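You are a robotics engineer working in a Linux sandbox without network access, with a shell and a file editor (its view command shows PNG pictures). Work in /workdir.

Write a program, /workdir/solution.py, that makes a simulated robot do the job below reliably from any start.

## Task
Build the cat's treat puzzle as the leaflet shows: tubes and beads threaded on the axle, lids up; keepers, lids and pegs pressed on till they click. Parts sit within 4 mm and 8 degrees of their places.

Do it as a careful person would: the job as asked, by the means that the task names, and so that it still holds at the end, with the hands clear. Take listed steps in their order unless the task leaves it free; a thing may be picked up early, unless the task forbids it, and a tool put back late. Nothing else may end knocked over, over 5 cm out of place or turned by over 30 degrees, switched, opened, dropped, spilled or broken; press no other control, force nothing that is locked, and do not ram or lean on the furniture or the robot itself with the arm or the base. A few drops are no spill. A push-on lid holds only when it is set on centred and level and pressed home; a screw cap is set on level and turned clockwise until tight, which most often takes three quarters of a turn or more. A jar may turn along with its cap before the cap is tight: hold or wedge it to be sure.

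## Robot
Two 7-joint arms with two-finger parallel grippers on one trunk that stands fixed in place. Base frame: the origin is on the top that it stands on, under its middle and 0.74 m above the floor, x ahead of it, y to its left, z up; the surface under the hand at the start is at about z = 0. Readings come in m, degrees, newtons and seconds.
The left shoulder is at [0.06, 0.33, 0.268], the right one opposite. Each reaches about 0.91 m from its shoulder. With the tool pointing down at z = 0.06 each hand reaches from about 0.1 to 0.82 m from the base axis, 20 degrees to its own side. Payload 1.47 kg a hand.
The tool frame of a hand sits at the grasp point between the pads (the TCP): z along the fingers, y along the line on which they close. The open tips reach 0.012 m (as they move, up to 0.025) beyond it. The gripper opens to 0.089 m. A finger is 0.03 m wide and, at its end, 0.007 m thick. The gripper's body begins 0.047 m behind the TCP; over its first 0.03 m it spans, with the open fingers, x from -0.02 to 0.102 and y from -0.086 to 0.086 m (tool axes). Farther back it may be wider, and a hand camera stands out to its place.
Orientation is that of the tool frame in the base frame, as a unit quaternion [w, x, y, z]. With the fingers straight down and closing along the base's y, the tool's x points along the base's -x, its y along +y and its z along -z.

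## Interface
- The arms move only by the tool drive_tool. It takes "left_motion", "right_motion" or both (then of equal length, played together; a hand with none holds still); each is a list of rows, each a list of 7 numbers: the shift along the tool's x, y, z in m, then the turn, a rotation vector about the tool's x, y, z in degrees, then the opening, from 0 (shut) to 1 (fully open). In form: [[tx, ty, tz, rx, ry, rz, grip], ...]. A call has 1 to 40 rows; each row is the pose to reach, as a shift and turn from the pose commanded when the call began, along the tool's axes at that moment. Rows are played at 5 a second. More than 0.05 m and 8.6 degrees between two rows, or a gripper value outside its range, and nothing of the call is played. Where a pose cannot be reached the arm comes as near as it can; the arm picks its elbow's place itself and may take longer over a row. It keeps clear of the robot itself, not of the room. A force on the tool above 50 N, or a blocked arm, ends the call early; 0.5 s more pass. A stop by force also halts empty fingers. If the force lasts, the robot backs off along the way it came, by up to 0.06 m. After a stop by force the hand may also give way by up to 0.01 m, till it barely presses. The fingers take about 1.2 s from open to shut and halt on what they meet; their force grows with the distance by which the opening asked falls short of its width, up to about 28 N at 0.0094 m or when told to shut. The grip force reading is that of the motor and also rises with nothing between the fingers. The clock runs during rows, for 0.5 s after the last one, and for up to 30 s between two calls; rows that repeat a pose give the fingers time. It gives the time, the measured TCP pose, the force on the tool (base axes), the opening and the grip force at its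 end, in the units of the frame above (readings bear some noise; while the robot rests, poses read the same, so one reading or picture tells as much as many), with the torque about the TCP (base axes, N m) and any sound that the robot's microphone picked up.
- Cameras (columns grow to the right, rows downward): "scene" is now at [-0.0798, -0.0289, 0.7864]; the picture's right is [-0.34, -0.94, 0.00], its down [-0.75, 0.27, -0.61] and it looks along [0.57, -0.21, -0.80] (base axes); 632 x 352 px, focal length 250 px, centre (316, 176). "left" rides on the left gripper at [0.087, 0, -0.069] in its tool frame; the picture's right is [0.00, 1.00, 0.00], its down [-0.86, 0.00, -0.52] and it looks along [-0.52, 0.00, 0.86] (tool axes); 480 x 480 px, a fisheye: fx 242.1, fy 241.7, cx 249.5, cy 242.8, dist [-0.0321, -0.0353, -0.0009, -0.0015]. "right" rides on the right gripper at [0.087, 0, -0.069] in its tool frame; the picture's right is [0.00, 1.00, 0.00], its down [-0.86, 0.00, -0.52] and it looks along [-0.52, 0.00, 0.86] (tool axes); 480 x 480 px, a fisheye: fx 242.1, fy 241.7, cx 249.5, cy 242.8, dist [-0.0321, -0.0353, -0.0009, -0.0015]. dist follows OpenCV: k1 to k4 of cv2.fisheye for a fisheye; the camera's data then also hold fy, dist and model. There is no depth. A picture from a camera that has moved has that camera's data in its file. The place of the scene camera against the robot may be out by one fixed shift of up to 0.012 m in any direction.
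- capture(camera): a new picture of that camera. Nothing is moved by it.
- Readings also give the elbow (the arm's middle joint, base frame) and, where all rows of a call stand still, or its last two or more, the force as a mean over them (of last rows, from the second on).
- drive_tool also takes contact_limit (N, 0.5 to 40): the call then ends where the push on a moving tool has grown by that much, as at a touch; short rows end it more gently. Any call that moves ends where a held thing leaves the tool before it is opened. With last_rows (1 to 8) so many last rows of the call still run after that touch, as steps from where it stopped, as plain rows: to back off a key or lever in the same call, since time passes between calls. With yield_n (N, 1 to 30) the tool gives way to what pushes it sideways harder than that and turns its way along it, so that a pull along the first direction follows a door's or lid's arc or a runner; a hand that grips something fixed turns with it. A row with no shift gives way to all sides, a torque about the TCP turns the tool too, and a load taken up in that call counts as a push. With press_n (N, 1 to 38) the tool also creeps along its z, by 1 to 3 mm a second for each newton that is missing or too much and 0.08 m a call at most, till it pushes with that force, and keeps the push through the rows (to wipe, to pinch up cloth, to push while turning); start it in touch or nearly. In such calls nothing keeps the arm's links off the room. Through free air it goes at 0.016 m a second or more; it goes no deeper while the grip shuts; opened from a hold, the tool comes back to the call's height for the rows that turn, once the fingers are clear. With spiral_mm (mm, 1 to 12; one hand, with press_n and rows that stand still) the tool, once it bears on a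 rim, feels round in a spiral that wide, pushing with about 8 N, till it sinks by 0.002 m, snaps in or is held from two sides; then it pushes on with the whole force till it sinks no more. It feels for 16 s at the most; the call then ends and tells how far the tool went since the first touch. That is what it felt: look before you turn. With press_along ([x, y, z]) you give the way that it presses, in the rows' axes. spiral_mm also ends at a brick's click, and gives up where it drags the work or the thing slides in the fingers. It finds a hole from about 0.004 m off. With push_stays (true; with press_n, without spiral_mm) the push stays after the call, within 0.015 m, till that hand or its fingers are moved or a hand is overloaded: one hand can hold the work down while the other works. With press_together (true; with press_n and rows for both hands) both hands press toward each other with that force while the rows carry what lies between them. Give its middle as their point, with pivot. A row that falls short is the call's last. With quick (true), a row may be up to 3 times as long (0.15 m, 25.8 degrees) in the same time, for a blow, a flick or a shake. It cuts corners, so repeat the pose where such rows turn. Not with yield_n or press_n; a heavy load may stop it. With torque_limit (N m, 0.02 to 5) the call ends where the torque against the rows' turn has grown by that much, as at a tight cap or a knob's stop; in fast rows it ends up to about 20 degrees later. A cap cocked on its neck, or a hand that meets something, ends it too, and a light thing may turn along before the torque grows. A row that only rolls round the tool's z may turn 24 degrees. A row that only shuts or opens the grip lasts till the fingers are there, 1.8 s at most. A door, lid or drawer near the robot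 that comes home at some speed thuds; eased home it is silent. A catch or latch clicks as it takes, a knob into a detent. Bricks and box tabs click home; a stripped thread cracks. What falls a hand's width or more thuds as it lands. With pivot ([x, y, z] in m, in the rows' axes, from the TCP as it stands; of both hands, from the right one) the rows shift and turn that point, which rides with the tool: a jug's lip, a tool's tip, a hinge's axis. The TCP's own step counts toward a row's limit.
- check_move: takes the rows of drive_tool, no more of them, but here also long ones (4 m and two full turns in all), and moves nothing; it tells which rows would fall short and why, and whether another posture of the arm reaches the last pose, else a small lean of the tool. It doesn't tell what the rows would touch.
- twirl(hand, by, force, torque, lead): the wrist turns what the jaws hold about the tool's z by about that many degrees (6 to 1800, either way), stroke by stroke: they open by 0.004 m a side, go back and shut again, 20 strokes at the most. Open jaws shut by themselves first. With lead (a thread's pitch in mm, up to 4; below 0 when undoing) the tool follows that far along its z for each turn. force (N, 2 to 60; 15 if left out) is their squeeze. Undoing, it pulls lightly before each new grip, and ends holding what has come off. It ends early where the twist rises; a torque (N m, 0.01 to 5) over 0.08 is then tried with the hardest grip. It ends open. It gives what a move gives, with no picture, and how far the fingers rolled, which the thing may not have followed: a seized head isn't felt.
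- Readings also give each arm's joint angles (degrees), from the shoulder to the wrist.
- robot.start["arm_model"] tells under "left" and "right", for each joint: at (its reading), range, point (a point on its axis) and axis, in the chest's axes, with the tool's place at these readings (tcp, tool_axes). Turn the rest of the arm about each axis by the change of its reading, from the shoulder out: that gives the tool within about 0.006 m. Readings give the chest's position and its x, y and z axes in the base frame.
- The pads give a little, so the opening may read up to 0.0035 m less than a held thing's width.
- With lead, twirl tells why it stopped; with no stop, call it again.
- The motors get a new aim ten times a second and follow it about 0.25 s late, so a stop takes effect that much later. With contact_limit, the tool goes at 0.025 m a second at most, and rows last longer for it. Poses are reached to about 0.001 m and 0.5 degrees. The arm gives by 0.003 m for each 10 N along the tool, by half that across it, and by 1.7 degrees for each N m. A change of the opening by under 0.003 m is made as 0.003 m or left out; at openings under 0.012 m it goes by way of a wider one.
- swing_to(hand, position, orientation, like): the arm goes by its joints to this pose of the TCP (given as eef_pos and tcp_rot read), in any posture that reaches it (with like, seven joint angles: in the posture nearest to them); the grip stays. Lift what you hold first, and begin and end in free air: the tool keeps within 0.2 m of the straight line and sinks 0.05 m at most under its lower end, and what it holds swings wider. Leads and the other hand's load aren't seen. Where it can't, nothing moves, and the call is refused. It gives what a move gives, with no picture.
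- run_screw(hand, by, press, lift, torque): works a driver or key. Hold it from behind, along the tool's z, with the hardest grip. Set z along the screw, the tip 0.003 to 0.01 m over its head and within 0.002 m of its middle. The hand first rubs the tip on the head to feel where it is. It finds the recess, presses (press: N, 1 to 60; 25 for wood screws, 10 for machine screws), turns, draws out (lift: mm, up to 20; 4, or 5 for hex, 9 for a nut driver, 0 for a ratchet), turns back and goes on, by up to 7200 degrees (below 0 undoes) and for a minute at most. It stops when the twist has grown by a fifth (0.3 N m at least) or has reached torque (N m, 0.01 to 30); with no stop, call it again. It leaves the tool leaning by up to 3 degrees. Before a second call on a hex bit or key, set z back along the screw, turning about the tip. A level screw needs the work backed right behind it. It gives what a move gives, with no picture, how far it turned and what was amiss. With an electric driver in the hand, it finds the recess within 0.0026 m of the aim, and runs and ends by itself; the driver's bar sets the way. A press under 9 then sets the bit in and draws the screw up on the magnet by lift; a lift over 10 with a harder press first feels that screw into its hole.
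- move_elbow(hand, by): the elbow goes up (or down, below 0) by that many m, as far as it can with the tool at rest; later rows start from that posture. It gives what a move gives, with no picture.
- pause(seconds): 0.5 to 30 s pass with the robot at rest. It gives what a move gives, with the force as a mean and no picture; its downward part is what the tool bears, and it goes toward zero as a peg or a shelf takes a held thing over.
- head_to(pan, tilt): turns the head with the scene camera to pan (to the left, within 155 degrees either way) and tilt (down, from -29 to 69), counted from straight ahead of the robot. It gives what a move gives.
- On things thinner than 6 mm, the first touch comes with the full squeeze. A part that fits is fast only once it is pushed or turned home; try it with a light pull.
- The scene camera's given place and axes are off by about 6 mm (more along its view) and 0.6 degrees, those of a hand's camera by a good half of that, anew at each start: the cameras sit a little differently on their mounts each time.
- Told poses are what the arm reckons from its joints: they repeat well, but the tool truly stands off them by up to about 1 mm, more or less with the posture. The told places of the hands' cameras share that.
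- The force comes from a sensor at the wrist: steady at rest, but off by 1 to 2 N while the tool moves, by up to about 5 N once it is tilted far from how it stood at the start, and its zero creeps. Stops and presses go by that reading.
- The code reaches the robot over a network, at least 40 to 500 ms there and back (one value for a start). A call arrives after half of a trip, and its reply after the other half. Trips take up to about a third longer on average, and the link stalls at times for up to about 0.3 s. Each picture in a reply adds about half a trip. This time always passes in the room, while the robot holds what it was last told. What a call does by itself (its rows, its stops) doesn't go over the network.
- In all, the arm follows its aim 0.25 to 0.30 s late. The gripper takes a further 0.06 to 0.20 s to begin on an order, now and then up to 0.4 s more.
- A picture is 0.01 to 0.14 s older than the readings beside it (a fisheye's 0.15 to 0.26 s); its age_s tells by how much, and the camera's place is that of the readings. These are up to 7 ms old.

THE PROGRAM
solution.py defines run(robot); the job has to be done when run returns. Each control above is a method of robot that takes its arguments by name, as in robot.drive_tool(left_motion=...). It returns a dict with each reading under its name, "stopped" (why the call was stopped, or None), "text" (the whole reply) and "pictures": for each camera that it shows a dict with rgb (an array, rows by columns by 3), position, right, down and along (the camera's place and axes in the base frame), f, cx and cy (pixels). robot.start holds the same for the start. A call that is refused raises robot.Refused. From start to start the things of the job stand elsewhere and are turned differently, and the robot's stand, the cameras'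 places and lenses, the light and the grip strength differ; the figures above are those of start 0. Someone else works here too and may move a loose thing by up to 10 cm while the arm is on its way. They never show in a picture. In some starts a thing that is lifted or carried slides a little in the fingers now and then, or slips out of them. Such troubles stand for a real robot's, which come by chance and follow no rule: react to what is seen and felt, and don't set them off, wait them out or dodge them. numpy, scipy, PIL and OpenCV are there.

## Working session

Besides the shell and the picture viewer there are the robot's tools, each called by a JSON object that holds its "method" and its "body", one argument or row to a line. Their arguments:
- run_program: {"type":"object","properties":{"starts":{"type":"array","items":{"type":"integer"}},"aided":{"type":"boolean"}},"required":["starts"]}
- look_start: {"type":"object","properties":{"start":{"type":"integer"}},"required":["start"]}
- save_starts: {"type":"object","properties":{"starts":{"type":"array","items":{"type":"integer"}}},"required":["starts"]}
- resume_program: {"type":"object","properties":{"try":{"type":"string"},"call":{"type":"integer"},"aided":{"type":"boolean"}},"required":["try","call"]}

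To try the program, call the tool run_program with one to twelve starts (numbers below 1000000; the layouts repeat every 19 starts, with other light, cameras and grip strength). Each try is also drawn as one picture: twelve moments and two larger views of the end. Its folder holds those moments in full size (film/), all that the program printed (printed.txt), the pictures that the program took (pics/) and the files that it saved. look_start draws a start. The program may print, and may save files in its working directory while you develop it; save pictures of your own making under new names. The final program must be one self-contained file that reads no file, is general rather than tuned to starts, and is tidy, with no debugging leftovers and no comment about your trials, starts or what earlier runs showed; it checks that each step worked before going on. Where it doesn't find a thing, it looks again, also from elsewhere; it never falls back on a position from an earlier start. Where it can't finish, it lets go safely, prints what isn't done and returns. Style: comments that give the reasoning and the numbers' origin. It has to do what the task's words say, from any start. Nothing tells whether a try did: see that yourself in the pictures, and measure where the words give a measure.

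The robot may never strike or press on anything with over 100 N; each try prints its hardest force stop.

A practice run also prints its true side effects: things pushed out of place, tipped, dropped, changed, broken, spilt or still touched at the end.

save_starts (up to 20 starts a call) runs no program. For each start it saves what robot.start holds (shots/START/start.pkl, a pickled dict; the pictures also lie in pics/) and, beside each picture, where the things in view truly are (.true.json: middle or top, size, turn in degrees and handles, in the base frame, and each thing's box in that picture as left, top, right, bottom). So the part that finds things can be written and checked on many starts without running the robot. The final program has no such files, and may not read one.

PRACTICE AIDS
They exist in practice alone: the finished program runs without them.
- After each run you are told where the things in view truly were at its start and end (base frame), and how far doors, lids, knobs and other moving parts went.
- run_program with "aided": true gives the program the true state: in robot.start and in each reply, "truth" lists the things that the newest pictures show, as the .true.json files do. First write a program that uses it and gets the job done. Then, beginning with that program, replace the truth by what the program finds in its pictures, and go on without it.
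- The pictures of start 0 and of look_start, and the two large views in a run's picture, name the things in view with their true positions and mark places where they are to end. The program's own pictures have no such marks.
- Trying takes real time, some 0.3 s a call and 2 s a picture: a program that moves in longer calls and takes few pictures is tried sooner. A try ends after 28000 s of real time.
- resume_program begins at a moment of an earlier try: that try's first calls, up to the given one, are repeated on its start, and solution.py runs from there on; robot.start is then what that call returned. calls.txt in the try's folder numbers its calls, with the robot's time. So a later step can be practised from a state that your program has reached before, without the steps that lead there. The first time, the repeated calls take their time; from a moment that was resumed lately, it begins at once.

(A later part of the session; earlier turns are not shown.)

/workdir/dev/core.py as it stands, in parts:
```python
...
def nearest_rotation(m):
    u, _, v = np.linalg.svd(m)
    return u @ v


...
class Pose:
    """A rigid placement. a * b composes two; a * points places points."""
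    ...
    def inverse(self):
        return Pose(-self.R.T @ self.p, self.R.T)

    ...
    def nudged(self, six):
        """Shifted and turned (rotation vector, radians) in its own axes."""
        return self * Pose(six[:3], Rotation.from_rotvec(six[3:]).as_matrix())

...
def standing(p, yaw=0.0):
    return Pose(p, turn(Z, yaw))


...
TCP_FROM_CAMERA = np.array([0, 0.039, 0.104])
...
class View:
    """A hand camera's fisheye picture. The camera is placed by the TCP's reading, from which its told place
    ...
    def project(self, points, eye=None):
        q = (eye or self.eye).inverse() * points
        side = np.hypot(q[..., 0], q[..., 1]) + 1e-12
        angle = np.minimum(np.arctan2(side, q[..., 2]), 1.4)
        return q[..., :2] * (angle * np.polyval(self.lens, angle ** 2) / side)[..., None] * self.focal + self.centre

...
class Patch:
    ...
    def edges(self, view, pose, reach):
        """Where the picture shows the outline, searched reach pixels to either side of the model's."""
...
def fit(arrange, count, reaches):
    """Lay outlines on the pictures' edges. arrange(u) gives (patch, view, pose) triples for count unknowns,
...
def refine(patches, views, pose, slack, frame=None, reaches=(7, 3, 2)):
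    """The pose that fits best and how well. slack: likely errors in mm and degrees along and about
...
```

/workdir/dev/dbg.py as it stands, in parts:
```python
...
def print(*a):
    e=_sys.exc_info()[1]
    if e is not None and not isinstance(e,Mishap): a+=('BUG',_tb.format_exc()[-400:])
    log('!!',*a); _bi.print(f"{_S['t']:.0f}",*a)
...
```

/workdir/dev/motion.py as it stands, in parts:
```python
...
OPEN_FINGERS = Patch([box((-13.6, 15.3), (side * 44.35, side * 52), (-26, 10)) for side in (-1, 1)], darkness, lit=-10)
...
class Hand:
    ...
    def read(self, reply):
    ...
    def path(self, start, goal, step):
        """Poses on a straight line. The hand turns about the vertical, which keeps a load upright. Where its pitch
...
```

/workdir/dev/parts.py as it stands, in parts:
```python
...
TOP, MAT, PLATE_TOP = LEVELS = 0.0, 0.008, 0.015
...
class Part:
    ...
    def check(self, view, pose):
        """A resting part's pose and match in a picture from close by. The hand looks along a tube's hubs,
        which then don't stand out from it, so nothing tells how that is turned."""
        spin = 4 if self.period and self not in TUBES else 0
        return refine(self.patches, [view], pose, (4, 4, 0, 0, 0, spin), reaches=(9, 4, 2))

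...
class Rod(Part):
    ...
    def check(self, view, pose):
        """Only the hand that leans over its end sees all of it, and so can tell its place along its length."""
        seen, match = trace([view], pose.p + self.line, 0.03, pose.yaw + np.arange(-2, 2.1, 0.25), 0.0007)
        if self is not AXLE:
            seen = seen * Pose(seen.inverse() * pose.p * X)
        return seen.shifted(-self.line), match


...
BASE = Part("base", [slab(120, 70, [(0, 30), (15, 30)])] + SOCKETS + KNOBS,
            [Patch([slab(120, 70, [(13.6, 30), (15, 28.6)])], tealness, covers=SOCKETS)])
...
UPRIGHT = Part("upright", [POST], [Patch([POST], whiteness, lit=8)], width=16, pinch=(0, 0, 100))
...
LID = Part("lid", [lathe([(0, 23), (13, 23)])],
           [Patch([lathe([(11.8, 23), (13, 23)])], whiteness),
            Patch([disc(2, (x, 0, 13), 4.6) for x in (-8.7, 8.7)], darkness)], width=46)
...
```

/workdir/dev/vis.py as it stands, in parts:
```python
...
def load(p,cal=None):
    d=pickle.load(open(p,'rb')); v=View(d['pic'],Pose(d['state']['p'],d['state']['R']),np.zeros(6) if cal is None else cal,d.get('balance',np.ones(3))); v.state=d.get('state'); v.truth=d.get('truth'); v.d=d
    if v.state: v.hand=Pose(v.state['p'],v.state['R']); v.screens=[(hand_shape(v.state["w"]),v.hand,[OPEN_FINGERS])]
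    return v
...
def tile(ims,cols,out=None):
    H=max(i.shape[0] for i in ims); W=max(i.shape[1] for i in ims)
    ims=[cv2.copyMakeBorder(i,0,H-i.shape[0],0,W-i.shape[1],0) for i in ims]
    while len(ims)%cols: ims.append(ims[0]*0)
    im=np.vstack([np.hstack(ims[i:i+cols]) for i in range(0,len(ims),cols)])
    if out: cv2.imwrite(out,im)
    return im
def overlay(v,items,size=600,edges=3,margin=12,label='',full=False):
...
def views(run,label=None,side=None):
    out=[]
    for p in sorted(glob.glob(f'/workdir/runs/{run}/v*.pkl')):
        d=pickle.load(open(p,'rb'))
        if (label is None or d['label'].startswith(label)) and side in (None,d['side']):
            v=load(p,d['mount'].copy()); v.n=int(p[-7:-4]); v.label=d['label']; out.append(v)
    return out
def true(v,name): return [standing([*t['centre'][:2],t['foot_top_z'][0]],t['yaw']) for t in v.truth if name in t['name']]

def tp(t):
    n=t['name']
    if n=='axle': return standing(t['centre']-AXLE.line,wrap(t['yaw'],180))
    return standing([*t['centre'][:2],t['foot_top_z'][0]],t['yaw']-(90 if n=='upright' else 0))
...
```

{"method": "run_program", "body": {
  "starts": [1000,1007],
  "aided": true
}}

```text
start 1000: the program ran to its end; ended at 145 s after 83 calls; force stops 0; side effects: none; picture: runs/066_start1000/film.png
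truly, at the start (base frame, m): cat puzzle base middle [0.514, -0.214, 0.021], turned 113.0 degrees; upright middle [0.445, -0.635, 0.072], turned 90.0 degrees; upright middle [0.525, -0.635, 0.072], turned -90.0 degrees; axle middle [0.547, 0.025, 0.023], turned 2.0 degrees; orange treat tube middle [0.543, 0.105, 0.052], turned 92.0 degrees; green treat tube middle [0.443, 0.101, 0.052], turned 92.0 degrees; purple treat tube middle [0.643, 0.109, 0.052], turned 92.0 degrees; spacer bead middle [0.635, -0.645, 0.018], turned 90.0 degrees; spacer bead middle [0.635, -0.585, 0.018], turned 90.0 degrees; paw cup middle [0.635, -0.495, 0.025], turned 90.0 degrees; axle keeper middle [0.445, -0.565, 0.016], turned 90.0 degrees; axle keeper middle [0.525, -0.565, 0.016], turned 90.0 degrees; tube lid middle [0.639, 0.199, 0.015], turned 92.0 degrees; tube lid middle [0.539, 0.195, 0.015], turned 92.0 degrees; tube lid middle [0.44, 0.191, 0.015], turned 92.0 degrees; maze peg middle [0.435, -0.51, 0.03], turned 90.0 degrees
truly, at the end (base frame, m): cat puzzle base middle [0.514, -0.214, 0.021], turned 113.0 degrees; upright middle [0.445, -0.635, 0.072], turned 90.0 degrees; upright middle [0.525, -0.635, 0.072], turned -90.0 degrees; axle middle [0.547, 0.025, 0.023], turned 2.0 degrees; orange treat tube middle [0.543, 0.105, 0.052], turned 92.0 degrees; green treat tube middle [0.443, 0.101, 0.052], turned 92.0 degrees; purple treat tube middle [0.643, 0.109, 0.052], turned 92.0 degrees; spacer bead middle [0.635, -0.645, 0.018], turned 90.0 degrees; spacer bead middle [0.635, -0.585, 0.018], turned 90.0 degrees; paw cup middle [0.635, -0.495, 0.025], turned 90.0 degrees; axle keeper middle [0.445, -0.565, 0.016], turned 90.0 degrees; axle keeper middle [0.525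, -0.565, 0.016], turned 90.0 degrees; tube lid middle [0.639, 0.199, 0.015], turned 92.0 degrees; tube lid middle [0.539, 0.195, 0.015], turned 92.0 degrees; tube lid middle [0.44, 0.191, 0.015], turned 92.0 degrees; maze peg middle [0.435, -0.51, 0.03], turned 90.0 degrees
145 Not done: first upright, second upright, purple tube, first bead, green tube, second bead, pushing the axle on, orange tube, centring the axle, letting go of the axle, hanging the axle, spacing the tubes, first keeper, second keeper, lid on the orange tube, lid on the green tube, lid on the purple tube, peg 1, peg 2, peg 3, peg 4, cup, finding all parts in their places at the end
145 end 83 calls 21 pics

start 1007: the program ran to its end; ended at 135 s after 73 calls; force stops 0; side effects: none; picture: runs/066_start1007/film.png
truly, at the start (base frame, m): cat puzzle base middle [0.542, -0.225, 0.021], turned 108.0 degrees; upright middle [0.454, -0.643, 0.072], turned 94.0 degrees; upright middle [0.534, -0.638, 0.072], turned -86.0 degrees; axle middle [0.548, 0.026, 0.023], turned 5.0 degrees; orange treat tube middle [0.541, 0.106, 0.052], turned 95.0 degrees; green treat tube middle [0.442, 0.097, 0.052], turned 95.0 degrees; purple treat tube middle [0.641, 0.115, 0.052], turned 95.0 degrees; spacer bead middle [0.644, -0.64, 0.018], turned 94.0 degrees; spacer bead middle [0.64, -0.581, 0.018], turned 94.0 degrees; paw cup middle [0.635, -0.491, 0.025], turned 94.0 degrees; axle keeper middle [0.45, -0.573, 0.016], turned 94.0 degrees; axle keeper middle [0.529, -0.568, 0.016], turned 94.0 degrees; tube lid middle [0.633, 0.204, 0.015], turned 95.0 degrees; tube lid middle [0.534, 0.196, 0.015], turned 95.0 degrees; tube lid middle [0.434, 0.187, 0.015], turned 95.0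 degrees; maze peg middle [0.436, -0.519, 0.03], turned 94.0 degrees
truly, at the end (base frame, m): cat puzzle base middle [0.542, -0.225, 0.021], turned 108.0 degrees; upright middle [0.454, -0.643, 0.072], turned 94.0 degrees; upright middle [0.534, -0.638, 0.072], turned -86.0 degrees; axle middle [0.548, 0.026, 0.023], turned 5.0 degrees; orange treat tube middle [0.541, 0.106, 0.052], turned 95.0 degrees; green treat tube middle [0.442, 0.097, 0.052], turned 95.0 degrees; purple treat tube middle [0.641, 0.115, 0.052], turned 95.0 degrees; spacer bead middle [0.644, -0.64, 0.018], turned 94.0 degrees; spacer bead middle [0.64, -0.581, 0.018], turned 94.0 degrees; paw cup middle [0.635, -0.491, 0.025], turned 94.0 degrees; axle keeper middle [0.45, -0.573, 0.016], turned 94.0 degrees; axle keeper middle [0.529, -0.568, 0.016], turned 94.0 degrees; tube lid middle [0.633, 0.204, 0.015], turned 95.0 degrees; tube lid middle [0.534, 0.196, 0.015], turned 95.0 degrees; tube lid middle [0.434, 0.187, 0.015], turned 95.0 degrees; maze peg middle [0.436, -0.519, 0.03], turned 94.0 degrees
135 Not done: first upright, second upright, purple tube, first bead, green tube, second bead, pushing the axle on, orange tube, centring the axle, letting go of the axle, hanging the axle, spacing the tubes, first keeper, second keeper, lid on the orange tube, lid on the green tube, lid on the purple tube, peg 1, peg 2, peg 3, peg 4, cup, finding all parts in their places at the end
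135 end 73 calls 17 pics
```

```bash
cd /workdir/dev && ./lg 066_start1000 0 100 'CAL|find|BENCH|pic' 40 150; ./lg 066_start1007 0 100 'CAL|find|BENCH' 10 150; grep -h "CAL right" ../runs/064_*/log.txt ../runs/056_*/log.txt | cut -c1-150
```

```text
c5 pic 1 r overlook<seek_base<calibrate<set_out
c9 pic 2 r calibrate<set_out
c14 pic 3 r calibrate<set_out
c18 pic 4 r calibrate<set_out
c23 pic 5 r calibrate<set_out
c28 pic 6 r calibrate<set_out
c28 CAL right [-0.6 3.8 -2.4 -4.9 4.8 0.1] vs truth [0.9 1. -0.5 -0.5]
c31 pic 7 r overlook<sweep<survey<set_out
c34 pic 8 r overlook<sweep<survey<set_out
c34 find upright 0.62 t0 z8 [-9.3 -0.7 0. -4.6] 0.57 t0 z8 [11.8 -10. 0. 88.4] 0.56 t0 z8 [-0.6 -3.9 0. -16.1]
c34 find upright 0.62 t0 z8 [-9.3 -0.7 0. -4.6] 0.57 t0 z8 [11.8 -10. 0. 88.4] 0.56 t0 z8 [-0.6 -3.9 0. -16.1]
c34 find cup 0.65 t0 z8 [2.1 0.9 0.3 0. ]
c37 pic 9 r overlook<sweep<survey<set_out
c40 pic 10 r overlook<sweep<survey<set_out
c40 find cup 0.67 t0 z8 [3.1 1.1 0.3 0. ]
c43 pic 11 r overlook<sweep<survey<set_out
c46 pic 12 r overlook<sweep<survey<set_out
c46 find cup 0.76 t0 z8 [4.3 1.2 0.3 0. ]
c51 pic 13 l overlook<seek_base<calibrate<set_out
c55 pic 14 l calibrate<set_out
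c60 pic 15 l calibrate<set_out
c64 pic 16 l calibrate<set_out
c69 pic 17 l calibrate<set_out
c73 pic 18 l calibrate<set_out
c73 CAL left [-2.4 1.1 -6.4 0.5 -1.3 -4.8] vs truth [-0.9 0.3 -0.5 -0.3]
c76 pic 19 l overlook<sweep<survey<set_out
c79 pic 20 l overlook<sweep<survey<set_out
c82 pic 21 l overlook<lay_out_bench
c82 BENCH [311. 192. 0.] (np.float64(0.34099999999999997), np.float64(0.01299999999999998))
c83 !! Not done: first upright, second upright, purple tube, first bead, green tube, second bead, pushing the axle on, orange tube, centring the axle,
c83 !! end 83 calls 21 pics
c29 CAL right [-1. 1.8 1.3 0.1 0.4 -1.8] vs truth [-1.2 0.7 -0.5 -0.2]
c35 find cup 0.78 t0 z8 [-1.7 -0.3 0.3 0. ]
c62 CAL left [-1.5 1.8 -1.9 -1. 8.3 0.7] vs truth [-0.9 -0.1 -0.5 0.2]
c72 BENCH [305. 190. 0.] (np.float64(0.32099999999999995), np.float64(-0.03500000000000001))
c73 !! Not done: first upright, second upright, purple tube, first bead, green tube, second bead, pushing the axle on, orange tube, centring the axle,
    47 c28  CAL right [-0.6  0.6  6.5 -1.   0.5  6. ] vs truth [-0.1 -0.4 -0.5 -0.2]
    49 c28  CAL right [ 0.1  0.7 -0.3  2.2 -4.1 -0.4] vs truth [ 0.   0.3 -0.5  0.1]
    47 c28  CAL right [ 1.4  2.1  2.2 -0.3  2.  -7.4] vs truth [-0.2  0.4 -0.5 -0.3]
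    50 c28  CAL right [ 1.1 -3.7  2.8 -2.4  0.6  3.7] vs truth [ 0.1  0.2 -0.5  0.1]
    46 c29  CAL right [ 0.4  2.3  3.7 -4.9 -8.  -4.8] vs truth [ 0.2  0.3 -0.5 -0.1]
    43 c28  CAL right [ 1.9  4.5 -2.4 -0.5 -0.3 -4.4] vs truth [ 0.6 -0.9 -0.5  0.4]
    51 c28  CAL right [ 3.6  0.6  8.5  1.1  3.6 -3.5] vs truth [-0.2  0.1 -0.5  0.1]
    44 c28  CAL right [ 0.9  3.8  0.1  2.9  2.7 -0.5] vs truth [ 0.3 -0.1 -0.5  0.2]
    47 c29  CAL right [ 3.3  4.3 -5.1  1.2 -0.4 -0.5] vs truth [-0.3  0.7 -0.5  0.4]
    48 c28  CAL right [-0.1 -0.7 -0.7 -2.1  8.1 -0.7] vs truth [ 0.4 -0.3 -0.5  0.3]
    44 c28  CAL right [-0.3 -2.9 -1.5 -2.3  6.9 -0.7] vs truth [ 0.5  0.4 -0.5 -0. ]
    45 c29  CAL right [-0.6  2.2  3.1 -4.2  5.1  3.5] vs truth [-0.  -0.2 -0.5 -0.4]
    43 c28  CAL right [ 0.7 -1.1 -3.  -2.   3.  -7.3] vs truth [ 0.9 -0.2 -0.5 -0.4]
    48 c28  CAL right [-3.1 -0.8 -5.4  5.5  3.3  3.9] vs truth [-0.2  0.4 -0.5 -0.1]
    42 c28  CAL right [-1.4 -0.8 -1.9  5.3 -0.3 -3.1] vs truth [ 0.5  1.  -0.5  0.6]
    56 c28  CAL right [ 4.9  3.5 -0.8 -3.   8.1  4.5] vs truth [-0.3  0.6 -0.5  0. ]
    54 c29  CAL right [ 1.1 -1.1  4.3 -3.9  6.9  3.4] vs truth [ 0.9  1.5 -0.5 -0. ]
    53 c28  CAL right [-1.4  2.2  2.2 -0.9  3.6 -1.6] vs truth [ 0.5  1.  -0.5  0.4]
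    49 c28  CAL right [-1.6 -2.2  8.2 -1.4  2.6 -3.4] vs truth [ 0.6 -0.5 -0.5  0.1]
    43 c28  CAL right [ 2.5  4.9 -1.6  0.2 -3.3 -1.8] vs truth [-0.6 -0.7 -0.5  0.5]
```

```bash
cd /workdir/dev && cat > t90.py <<'E'
exec(open('vis.py').read())
import sys
from PIL import Image
def jview(run,n,ref):
    f=glob.glob(f'/workdir/runs/{run}/pics/{n:03d}_*.png')[0]; pic=json.load(open(f[:-3]+'json')); pic['rgb']=np.array(Image.open(f).convert('RGB'))
    axes=nearest_rotation(np.array([pic["right"],pic["down"],pic["along"]]).T)
    v=View(pic,Pose(pic['position']+axes@TCP_FROM_CAMERA),ref.mount.copy(),ref.d['balance']); return v
if __name__=='__main__':
    V=views('066_start1000',None,'right'); ref=V[-1]; print(ref.mount,ref.d['balance'])
    for v in V: print(v.n,(v.told.inverse()*np.array(v.d['pic']['position']))*1000,v.d['pic'].get('age_s'))
    ims=[]
    for n in 752,778,802,840,866,891:
        v=jview('065_start1000',n,ref)
        q0=standing((0.544,0.105,MAT),0)
        q,m=LID.check(v,q0); q2,m2=refine(LID.patches,[v],q,(4,4,4,0,0,4),reaches=(4,2))
        print(n,(q.p-q0.p)*1000,m,(q2.p-q0.p)*1000,m2)
        if n in(752,840): ims.append(overlay(v,[(p,q) for p in LID.patches],size=480,label=str(n)))
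    for v in V[1:6:2]+V[6:7]:
        v.mount=ref.mount
        q=standing((0.514,-0.214,0),23); q,m=refine(BASE.patches,[v],true(v,'base')[0],(5,5,0,0,0,3)); print(v.n,m,q.p)
        ims.append(overlay(v,[(BASE.patches[0],q),(OPEN_FINGERS,v.hand)]+[(UPRIGHT.patches[0],tp(t)) for t in v.truth if t['name']=='upright'],size=480,full=True,edges=0))
    tile(ims,3,'/workdir/v/a.png')
E
python t90.py
```

```text
[-0.0006  0.0038 -0.0024 -0.0049  0.0048  0.0001] [1.0863 1.1048 1.1045]
1 [ 0.6861  1.1552 -0.3004] 0.152
2 [ 0.6727  1.1918 -0.1757] 0.174
3 [-0.3917  1.2019  0.1597] 0.154
4 [0.394  1.0918 0.7744] 0.155
5 [ 0.8796 -0.0245 -0.4554] 0.168
6 [0.7967 0.9594 0.2566] 0.178
7 [ 0.9111  0.77   -0.1083] 0.159
8 [0.8837 0.7826 0.0403] 0.156
9 [0.8233 0.5809 0.0775] 0.162
10 [0.7596 0.9422 0.081 ] 0.155
11 [ 1.0095  0.6958 -0.4012] 0.179
12 [1.0921 0.9516 0.0488] 0.153
752 [-2.6314  0.3643  0.    ] 0.3798449612403101 [-0.5078  0.2227  3.9903] 0.8731343283582089
778 [2.3434 0.7539 0.    ] 0.5039370078740157 [-0.2656  0.188   4.5112] 0.8721804511278195
802 [-2.8547  0.7293  0.    ] 0.4453125 [-0.4141  0.3078  4.4831] 0.8721804511278195
840 [-2.4821  0.4748  0.    ] 0.3671875 [-0.2134  0.2715  4.2798] 0.8421052631578947
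866 [2.7266 0.9979 0.    ] 0.41732283464566927 [0.0427 0.4796 4.7232] 0.849624060150376
891 [2.7154 1.0324 0.    ] 0.4453125 [0.0739 0.5668 4.7689] 0.8345864661654135
2 0.9397163120567376 [ 0.5155 -0.2143  0.    ]
4 0.85 [ 0.5129 -0.2119  0.    ]
6 0.5759803921568627 [ 0.5166 -0.215   0.    ]
7 1.0 [ 0.5192 -0.2077  0.    ]
```

View /workdir/v/a.png

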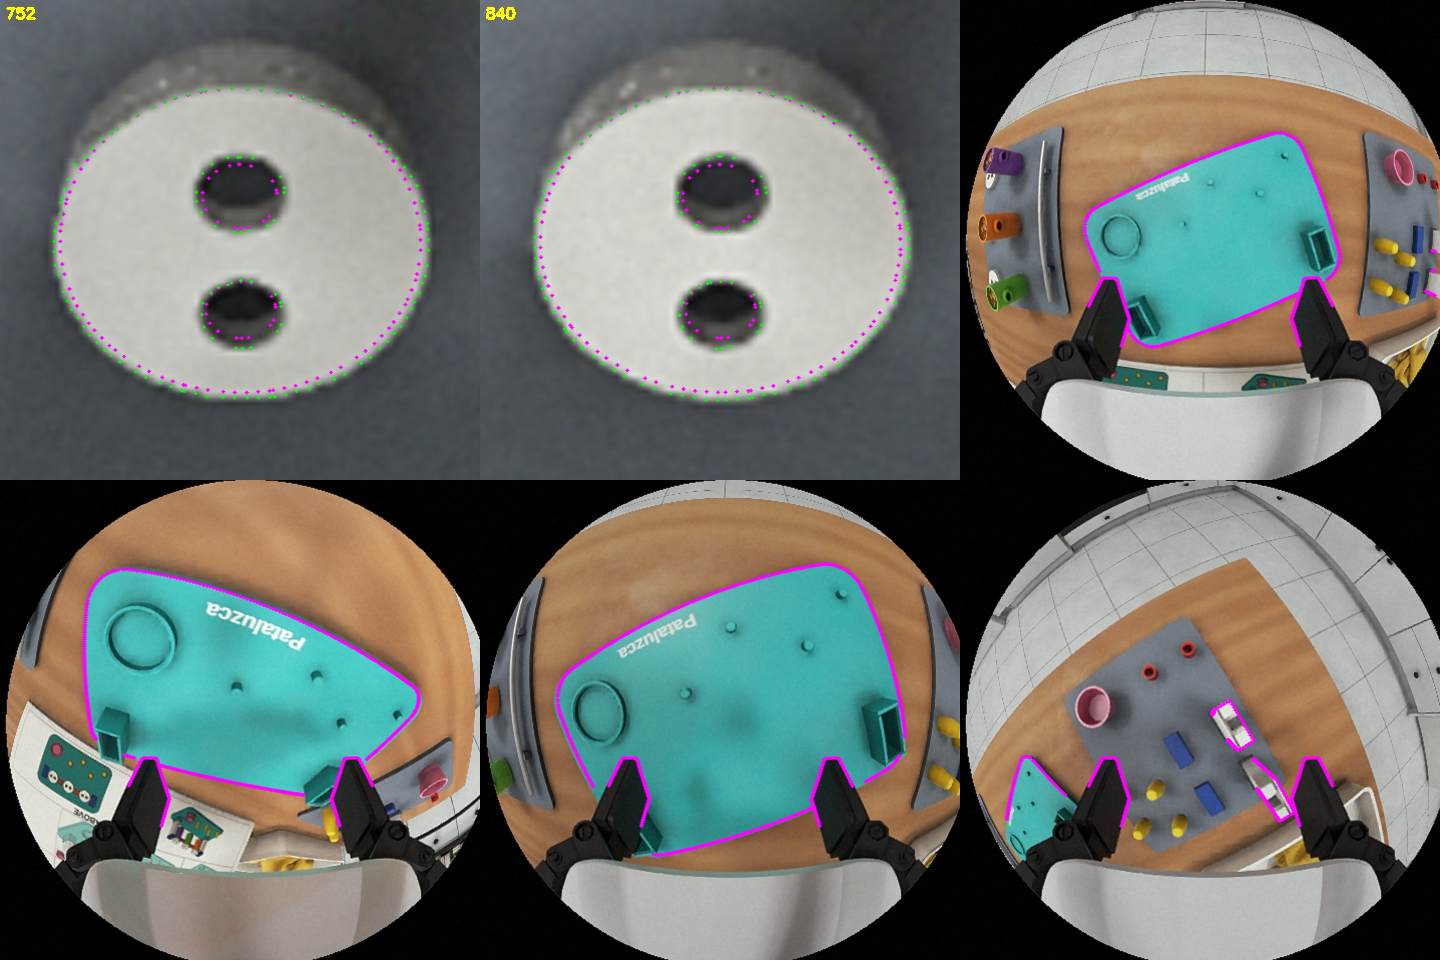

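```bash
cd /workdir/dev && nproc && ls -d ../runs/0[3-6]*/ | wc -l && cat > t91.py <<'E'
exec(open('vis.py').read())
import sys,os
from multiprocessing import Pool
def calviews(run,side):
    out=[]
    for p in sorted(glob.glob(f'/workdir/runs/{run}/v*.pkl'))[:24]:
        d=pickle.load(open(p,'rb'))
        if d['label'].startswith('calibrate') and d['side']==side: out.append(load(p,np.zeros(6)))
    return out[-5:]
def job(a):
    run,side=a; C=calviews(run,side)
    if len(C)<5: return None
    base=Pose(*C[-1].d['things'][0][1:3]); mount=np.zeros(6); f0,c0,l0=C[0].focal.copy(),C[0].centre.copy(),C[0].lens.copy(); res=[]
    for v in C: v.mount=mount
    for extra in (0,1,2,4):
        def arrange(u):
            mount[:]=u[:6]*np.repeat([0.004,0.007],3); e=np.r_[u[10:],0,0,0,0]
            for v in C:
                v.focal=f0*(1+0.01*e[0]); v.lens=l0+np.array([0,0,0,0.01*e[1],0]); v.centre=c0+2*e[2:4]
            pose=base.nudged(np.r_[u[6:9]*(0.01,0.01,0.001),0,0,u[9]*0.05])
            return [(BASE.patches[0],v,pose) for v in C]+[(OPEN_FINGERS,v,v.hand) for v in C]
        u,m=fit(arrange,10+extra,(14,8,4,2)); A=arrange(u)
        miss=np.concatenate([((v.project(q*e[0])-e[1])*e[2]).sum(1) for p,v,q in A[:5] for e in [p.edges(v,q,2)]])
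        res.append(f'rms {miss.std():.2f} z {mount[2]*1000:5.1f} {u[10:].round(1)}')
    return f'{run[-9:]} {side[0]} f {f0[0]:.1f} '+' | '.join(res)
if __name__=='__main__':
    runs=[os.path.basename(r) for g in sys.argv[1:] for r in sorted(glob.glob(f'/workdir/runs/{g}'))]
    with Pool(4) as P:
        for r in P.map(job,[(r,s) for r in runs for s in('right','left')]):
            if r: print(r)
E
OMP_NUM_THREADS=1 python t91.py '066_*' '064_*' '056_*'
```

```text
2
89
start1000 r f 242.1 rms 0.37 z  -2.4 [] | rms 0.37 z  -2.5 [0.] | rms 0.36 z  -2.4 [-0.2  0.6] | rms 0.36 z  -2.4 [-0.2  0.6 -0.3 -0.1]
start1000 l f 242.1 rms 0.19 z  -6.4 [] | rms 0.18 z  -5.9 [-0.4] | rms 0.17 z  -5.8 [-0.4  0.3] | rms 0.17 z  -5.8 [-0.4  0.3  0.2 -0. ]
start1007 r f 242.1 rms 0.37 z   1.3 [] | rms 0.36 z   1.9 [-0.4] | rms 0.38 z   1.8 [-0.3 -0.3] | rms 0.36 z   1.8 [-0.3 -0.3  0.3 -0.2]
start1007 l f 242.1 rms 0.24 z  -1.9 [] | rms 0.24 z  -1.9 [-0.1] | rms 0.23 z  -1.8 [-0.1  0.3] | rms 0.23 z  -1.9 [-0.1  0.3 -0.4 -0.1]
4_start67 r f 242.1 rms 0.27 z   6.5 [] | rms 0.26 z   6.2 [0.2] | rms 0.24 z   6.2 [0.1 0.3] | rms 0.24 z   6.2 [0.1 0.4 0.1 0.2]
4_start67 l f 242.1 rms 0.19 z   0.7 [] | rms 0.19 z   0.8 [-0.1] | rms 0.19 z   0.8 [-0.2  0.2] | rms 0.19 z   0.8 [-0.2  0.2 -0.2 -0.5]
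4_start68 r f 242.1 rms 0.19 z  -0.3 [] | rms 0.19 z  -0.0 [-0.2] | rms 0.19 z  -0.0 [-0.2 -0. ] | rms 0.19 z  -0.0 [-0.2 -0.   0.3  0.2]
4_start68 l f 242.1 rms 0.19 z   3.3 [] | rms 0.19 z   3.3 [0.] | rms 0.18 z   3.3 [-0.1  0.4] | rms 0.18 z   3.3 [-0.1  0.4 -0.4  0. ]
4_start69 r f 242.1 rms 0.23 z   2.2 [] | rms 0.23 z   2.3 [-0.1] | rms 0.21 z   2.4 [-0.3  0.4] | rms 0.21 z   2.4 [-0.2  0.4 -0.2  0.1]
4_start69 l f 242.1 rms 0.21 z  -2.8 [] | rms 0.20 z  -2.3 [-0.3] | rms 0.20 z  -2.3 [-0.4  0.2] | rms 0.20 z  -2.3 [-0.4  0.2 -0.  -0.2]
4_start70 r f 242.1 rms 0.21 z   2.8 [] | rms 0.21 z   2.7 [0.1] | rms 0.21 z   2.7 [0.  0.1] | rms 0.21 z   2.7 [ 0.   0.1 -0.   0.1]
4_start70 l f 242.1 rms 0.19 z  -5.5 [] | rms 0.18 z  -5.2 [-0.2] | rms 0.17 z  -5.1 [-0.4  0.5] | rms 0.17 z  -5.1 [-0.4  0.4  0.2 -0.4]
4_start71 r f 242.1 rms 0.19 z   3.7 [] | rms 0.19 z   3.7 [-0.] | rms 0.19 z   3.8 [-0.1  0.2] | rms 0.19 z   3.8 [-0.1  0.2  0.4 -0.2]
4_start71 l f 242.1 rms 0.17 z  -1.3 [] | rms 0.17 z  -1.2 [-0.1] | rms 0.17 z  -1.1 [-0.2  0.2] | rms 0.17 z  -1.1 [-0.2  0.2 -0.1 -0.1]
4_start72 r f 242.1 rms 0.20 z  -2.4 [] | rms 0.20 z  -2.5 [0.1] | rms 0.20 z  -2.5 [ 0.1 -0. ] | rms 0.20 z  -2.5 [ 0.1 -0.   0.1  0.1]
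4_start72 l f 242.1 rms 0.19 z   0.8 [] | rms 0.19 z   0.6 [0.1] | rms 0.17 z   0.7 [-0.1  0.5] | rms 0.18 z   0.7 [-0.1  0.6 -0.5 -0.2]
4_start73 r f 242.1 rms 0.21 z   8.5 [] | rms 0.20 z   8.3 [0.2] | rms 0.20 z   8.3 [0.2 0. ] | rms 0.20 z   8.3 [ 0.2  0.  -0.1  0.2]
4_start73 l f 242.1 rms 0.17 z  -1.4 [] | rms 0.17 z  -1.4 [0.] | rms 0.16 z  -1.3 [-0.1  0.3] | rms 0.16 z  -1.4 [-0.1  0.3 -0.2  0. ]
4_start74 r f 242.1 rms 0.19 z   0.1 [] | rms 0.19 z   0.2 [-0.] | rms 0.18 z   0.2 [-0.1  0.3] | rms 0.18 z   0.2 [-0.1  0.3 -0.2  0.3]
4_start74 l f 242.1 rms 0.18 z  -0.8 [] | rms 0.17 z  -0.4 [-0.3] | rms 0.17 z  -0.3 [-0.4  0.2] | rms 0.17 z  -0.3 [-0.4  0.3 -0.2  0. ]
4_start75 r f 242.1 rms 0.20 z  -5.1 [] | rms 0.20 z  -4.8 [-0.2] | rms 0.19 z  -4.8 [-0.2  0.1] | rms 0.19 z  -4.8 [-0.2  0.2  0.   0.1]
4_start75 l f 242.1 rms 0.18 z  -0.5 [] | rms 0.18 z  -0.5 [-0.] | rms 0.18 z  -0.4 [-0.1  0.3] | rms 0.18 z  -0.4 [-0.1  0.3 -0.3 -0. ]
4_start76 r f 242.1 rms 0.22 z  -0.7 [] | rms 0.22 z  -0.6 [-0.] | rms 0.22 z  -0.6 [-0.1  0.1] | rms 0.22 z  -0.6 [-0.1  0.1 -0.4 -0.1]
4_start76 l f 242.1 rms 0.21 z  -2.2 [] | rms 0.21 z  -1.7 [-0.3] | rms 0.20 z  -1.7 [-0.4  0.2] | rms 0.20 z  -1.7 [-0.4  0.2 -0.1 -0.3]
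4_start77 r f 242.1 rms 0.19 z  -1.5 [] | rms 0.19 z  -1.5 [-0.] | rms 0.19 z  -1.5 [-0.   0.1] | rms 0.19 z  -1.5 [-0.   0.1 -0.4 -0.1]
4_start77 l f 242.1 rms 0.17 z   6.2 [] | rms 0.17 z   6.3 [-0.1] | rms 0.16 z   6.4 [-0.2  0.4] | rms 0.16 z   6.4 [-0.2  0.3  0.2 -0.2]
4_start78 r f 242.1 rms 0.18 z   3.1 [] | rms 0.18 z   3.1 [0.] | rms 0.17 z   3.1 [-0.   0.1] | rms 0.18 z   3.1 [-0.   0.1 -0.1 -0.1]
4_start78 l f 242.1 rms 0.19 z  -0.3 [] | rms 0.19 z  -0.4 [0.1] | rms 0.18 z  -0.3 [-0.1  0.4] | rms 0.18 z  -0.3 [-0.1  0.5 -0.2  0.1]
6_start59 r f 242.1 rms 0.18 z  -3.0 [] | rms 0.18 z  -3.0 [0.] | rms 0.18 z  -3.0 [-0.   0.2] | rms 0.18 z  -3.0 [-0.   0.2 -0.2  0.1]
6_start59 l f 242.1 rms 0.19 z  -8.8 [] | rms 0.18 z  -8.3 [-0.3] | rms 0.17 z  -8.3 [-0.4  0.3] | rms 0.18 z  -8.3 [-0.4  0.3 -0.2 -0.1]
6_start60 r f 242.1 rms 0.28 z  -5.4 [] | rms 0.27 z  -5.2 [-0.2] | rms 0.26 z  -5.2 [-0.2  0.2] | rms 0.25 z  -5.1 [-0.2  0.3 -0.3  0.4]
6_start60 l f 242.1 rms 0.19 z  -1.9 [] | rms 0.19 z  -1.8 [-0.] | rms 0.17 z  -1.7 [-0.3  0.5] | rms 0.17 z  -1.7 [-0.3  0.4  0.1 -0.3]
6_start61 r f 242.1 rms 0.19 z  -1.9 [] | rms 0.19 z  -1.8 [-0.1] | rms 0.19 z  -1.8 [-0.1  0.1] | rms 0.19 z  -1.8 [-0.1  0.1 -0.1  0.4]
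6_start61 l f 242.1 rms 0.18 z  -0.7 [] | rms 0.18 z  -0.5 [-0.1] | rms 0.17 z  -0.4 [-0.2  0.3] | rms 0.17 z  -0.5 [-0.2  0.3  0.1 -0.4]
6_start62 r f 242.1 rms 0.19 z  -0.8 [] | rms 0.20 z  -0.7 [-0.1] | rms 0.19 z  -0.6 [-0.2  0.2] | rms 0.19 z  -0.7 [-0.2  0.2 -0.4 -0.1]
6_start62 l f 242.1 rms 0.18 z  -0.1 [] | rms 0.18 z  -0.1 [-0.] | rms 0.17 z  -0.0 [-0.2  0.3] | rms 0.17 z  -0.0 [-0.2  0.3 -0.2 -0.1]
6_start63 r f 242.1 rms 0.24 z   4.3 [] | rms 0.25 z   3.8 [0.3] | rms 0.23 z   3.9 [0.2 0.3] | rms 0.23 z   3.8 [ 0.2  0.2 -0.4  0.1]
6_start63 l f 242.1 rms 0.18 z  -5.0 [] | rms 0.18 z  -5.0 [0.] | rms 0.17 z  -4.9 [-0.2  0.5] | rms 0.17 z  -4.9 [-0.2  0.5 -0.4  0. ]
6_start64 r f 242.1 rms 0.20 z   2.2 [] | rms 0.20 z   2.2 [0.] | rms 0.20 z   2.2 [-0.  0.] | rms 0.20 z   2.2 [ 0.   0.  -0.1  0.1]
6_start64 l f 242.1 rms 0.22 z   6.2 [] | rms 0.22 z   6.2 [0.] | rms 0.21 z   6.2 [-0.1  0.4] | rms 0.22 z   6.2 [-0.1  0.4 -0.3 -0. ]
6_start65 r f 242.1 rms 0.21 z   8.2 [] | rms 0.21 z   8.1 [0.] | rms 0.21 z   8.1 [ 0.1 -0.1] | rms 0.21 z   8.1 [ 0.1 -0.1 -0.   0. ]
6_start65 l f 242.1 rms 0.20 z  -6.0 [] | rms 0.20 z  -5.6 [-0.2] | rms 0.20 z  -5.6 [-0.4  0.3] | rms 0.19 z  -5.6 [-0.3  0.3 -0.1  0.4]
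6_start66 r f 242.1 rms 0.19 z  -1.6 [] | rms 0.19 z  -1.4 [-0.2] | rms 0.19 z  -1.4 [-0.2  0.1] | rms 0.19 z  -1.4 [-0.2  0.1  0.1  0.1]
6_start66 l f 242.1 rms 0.19 z  -3.2 [] | rms 0.19 z  -2.9 [-0.2] | rms 0.19 z  -2.9 [-0.3  0.3] | rms 0.19 z  -2.9 [-0.3  0.3 -0.1  0. ]
```

```bash
cd /workdir/dev && cat > t92.py <<'E'
exec(open('t91.py').read().split('def job')[0])
np.set_printoptions(precision=1)
for run in sys.argv[1:]:
    C=calviews(run,'right'); base=Pose(*C[-1].d['things'][0][1:3]); mount=np.zeros(6)
    for v in C: v.mount=mount
    print(run,[v.state['w'] for v in C])
    for fing,zs in ((1,0.001),(0,0.001),(1,0.01),(0,0.01)):
        def arrange(u):
            mount[:]=u[:6]*np.repeat([0.004,0.007],3)
            pose=base.nudged(np.r_[u[6:9]*(0.01,0.01,zs),0,0,u[9]*0.05])
            return [(BASE.patches[0],v,pose) for v in C]+[(OPEN_FINGERS,v,v.hand) for v in C if fing]
        u,m=fit(arrange,10,(14,8,4,2)); A=arrange(u)
        miss=[((v.project(q*e[0])-e[1])*e[2]).sum(1) for p,v,q in A for e in [p.edges(v,q,2)]]
        print('  fing',fing,'zs',zs,'mount',mount*1000,'base z %.1f'%(A[0][2].p[2]*1000),' '.join(f'{x.mean():.2f}/{x.std():.2f}' for x in miss[:6]))
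        if fing and zs==0.001:
            for v in C:
                q,m=refine(BASE.patches,[v],A[0][2],(5,5,5,1,1,1)); d=A[0][2]
                print('      ',(q.p-d.p)*1000,Rotation.from_matrix(q.R@d.R.T).as_rotvec(degrees=True)*10,round(m,2))
E
OMP_NUM_THREADS=1 python t92.py 066_start1000 066_start1007 064_start69 056_start60
```

```text
066_start1000 [0.089, 0.089, 0.089, 0.089, 0.089]
  fing 1 zs 0.001 mount [-0.6  3.8 -2.4 -4.9  4.8  0.1] base z 2.3 0.16/0.26 0.04/0.20 0.33/0.51 0.05/0.24 -0.20/0.26 -0.08/0.57
       [ 0.2 -0.6 -0.4] [ 0.8 -4.  -0.4] 1.0
       [-0.4  0.1  0. ] [-0.3 -3.7  0.3] 1.0
       [-0.3  0.1  0.1] [ 1.5 -6.1  0.6] 1.0
       [-0.1  0.1  0. ] [ 3.  -1.6 -0.2] 1.0
       [-0.1 -0.3  0.5] [ 2.1 -5.2 -0.4] 1.0
  fing 0 zs 0.001 mount [ 1.6  2.7 -2.  -8.3 -2.  -3.5] base z 1.9 0.15/0.24 -0.03/0.11 0.19/0.23 0.03/0.30 -0.21/0.32
  fing 1 zs 0.01 mount [-0.6  3.9 -2.5 -4.9  4.7  0.1] base z 2.5 0.20/0.25 0.09/0.20 0.36/0.46 0.08/0.23 -0.13/0.26 -0.05/0.57
  fing 0 zs 0.01 mount [ 1.2  3.2 -2.6 -7.1 -0.8 -2.4] base z 2.5 0.18/0.20 -0.01/0.13 0.17/0.26 0.04/0.24 -0.18/0.29
066_start1007 [0.0888, 0.0888, 0.0888, 0.0888, 0.0888]
  fing 1 zs 0.001 mount [-1.   1.8  1.3  0.1  0.4 -1.8] base z -1.1 0.08/0.20 -0.01/0.18 0.04/0.28 0.14/0.24 -0.09/0.60 0.05/0.50
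       [ 0.4 -0.1 -0.2] [ 1.6  2.6 -0.6] 1.0
       [0.1 0.2 0. ] [0.4 1.1 0.7] 1.0
       [-0.2 -0.3 -0.1] [0.2 3.4 1.1] 1.0
       [ 0.3 -0.3 -0.4] [ 2.9  4.8 -0.6] 1.0
       [ 0.7 -1.7  0.1] [ 0.7  2.3 -0.9] 1.0
  fing 0 zs 0.001 mount [-1.5  2.4  0.3  0.9  1.9  2.6] base z -0.2 0.06/0.17 -0.01/0.18 -0.08/0.26 0.10/0.24 -0.12/0.60
  fing 1 zs 0.01 mount [-0.9  1.8  1.3  0.2  0.4 -1.7] base z -1.1 0.06/0.20 -0.02/0.17 0.03/0.29 0.12/0.24 -0.11/0.61 0.05/0.51
  fing 0 zs 0.01 mount [-1.5  2.3  0.4  0.9  1.8  2.6] base z -0.2 0.06/0.18 -0.02/0.18 -0.08/0.26 0.10/0.24 -0.13/0.60
064_start69 [0.0887, 0.0887, 0.0887, 0.0887, 0.0887]
  fing 1 zs 0.001 mount [ 1.4  2.1  2.2 -0.3  2.  -7.4] base z 0.0 0.06/0.21 0.10/0.16 0.11/0.25 0.09/0.17 -0.14/0.20 -0.13/0.56
       [ 0.3  0.  -0.2] [-0.  -0.5 -0.3] 1.0
       [-0.1 -0.  -0.1] [-1.4 -1.5  0.1] 1.0
       [-0.2  0.2  0. ] [ 1.3 -1.4  0.2] 1.0
       [ 0.2 -0.  -0.1] [ 1.8  1.4 -0.2] 1.0
       [-0.1 -0.3  0.3] [ 0.1 -1.6 -0.5] 1.0
  fing 0 zs 0.001 mount [ 2.1  1.4  2.3 -2.2 -0.3 -3.4] base z -0.1 0.06/0.19 0.07/0.17 0.08/0.19 0.08/0.18 -0.16/0.21
  fing 1 zs 0.01 mount [ 1.4  2.1  2.2 -0.3  2.  -7.4] base z 0.0 0.06/0.21 0.10/0.16 0.11/0.25 0.09/0.18 -0.14/0.20 -0.13/0.56
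  fing 0 zs 0.01 mount [ 2.1  1.4  2.3 -2.3 -0.4 -3.5] base z -0.1 0.06/0.19 0.06/0.17 0.08/0.18 0.08/0.18 -0.16/0.20
056_start60 [0.0889, 0.0889, 0.0889, 0.0889, 0.0889]
  fing 1 zs 0.001 mount [-3.1 -0.8 -5.4  5.5  3.3  3.9] base z -0.4 0.12/0.17 0.16/0.22 -0.18/0.20 0.08/0.16 -0.08/0.37 -0.25/0.87
       [-0.1  0.3 -0.3] [-3.5 -1.5  0. ] 1.0
       [-0.2  0.4 -0.5] [-3.3  0.1  0.2] 1.0
       [0.3 0.  0.3] [-1.2 -0.   0.4] 1.0
       [ 0.  -0.1 -0.2] [-1.   0.4 -0.3] 1.0
       [-0.3  1.   0.3] [-3.  -1.3  0.7] 1.0
  fing 0 zs 0.001 mount [-3.1 -1.2 -4.9  4.6  3.4  2.1] base z -0.9 0.13/0.17 0.16/0.23 -0.13/0.16 0.10/0.15 -0.09/0.36
  fing 1 zs 0.01 mount [-3.1 -0.8 -5.4  5.5  3.3  4. ] base z -0.5 0.12/0.17 0.15/0.22 -0.18/0.20 0.08/0.16 -0.09/0.38 -0.26/0.87
  fing 0 zs 0.01 mount [-3.  -1.3 -4.8  4.4  3.3  2.1] base z -1.1 0.11/0.17 0.15/0.23 -0.12/0.17 0.09/0.15 -0.07/0.30
```

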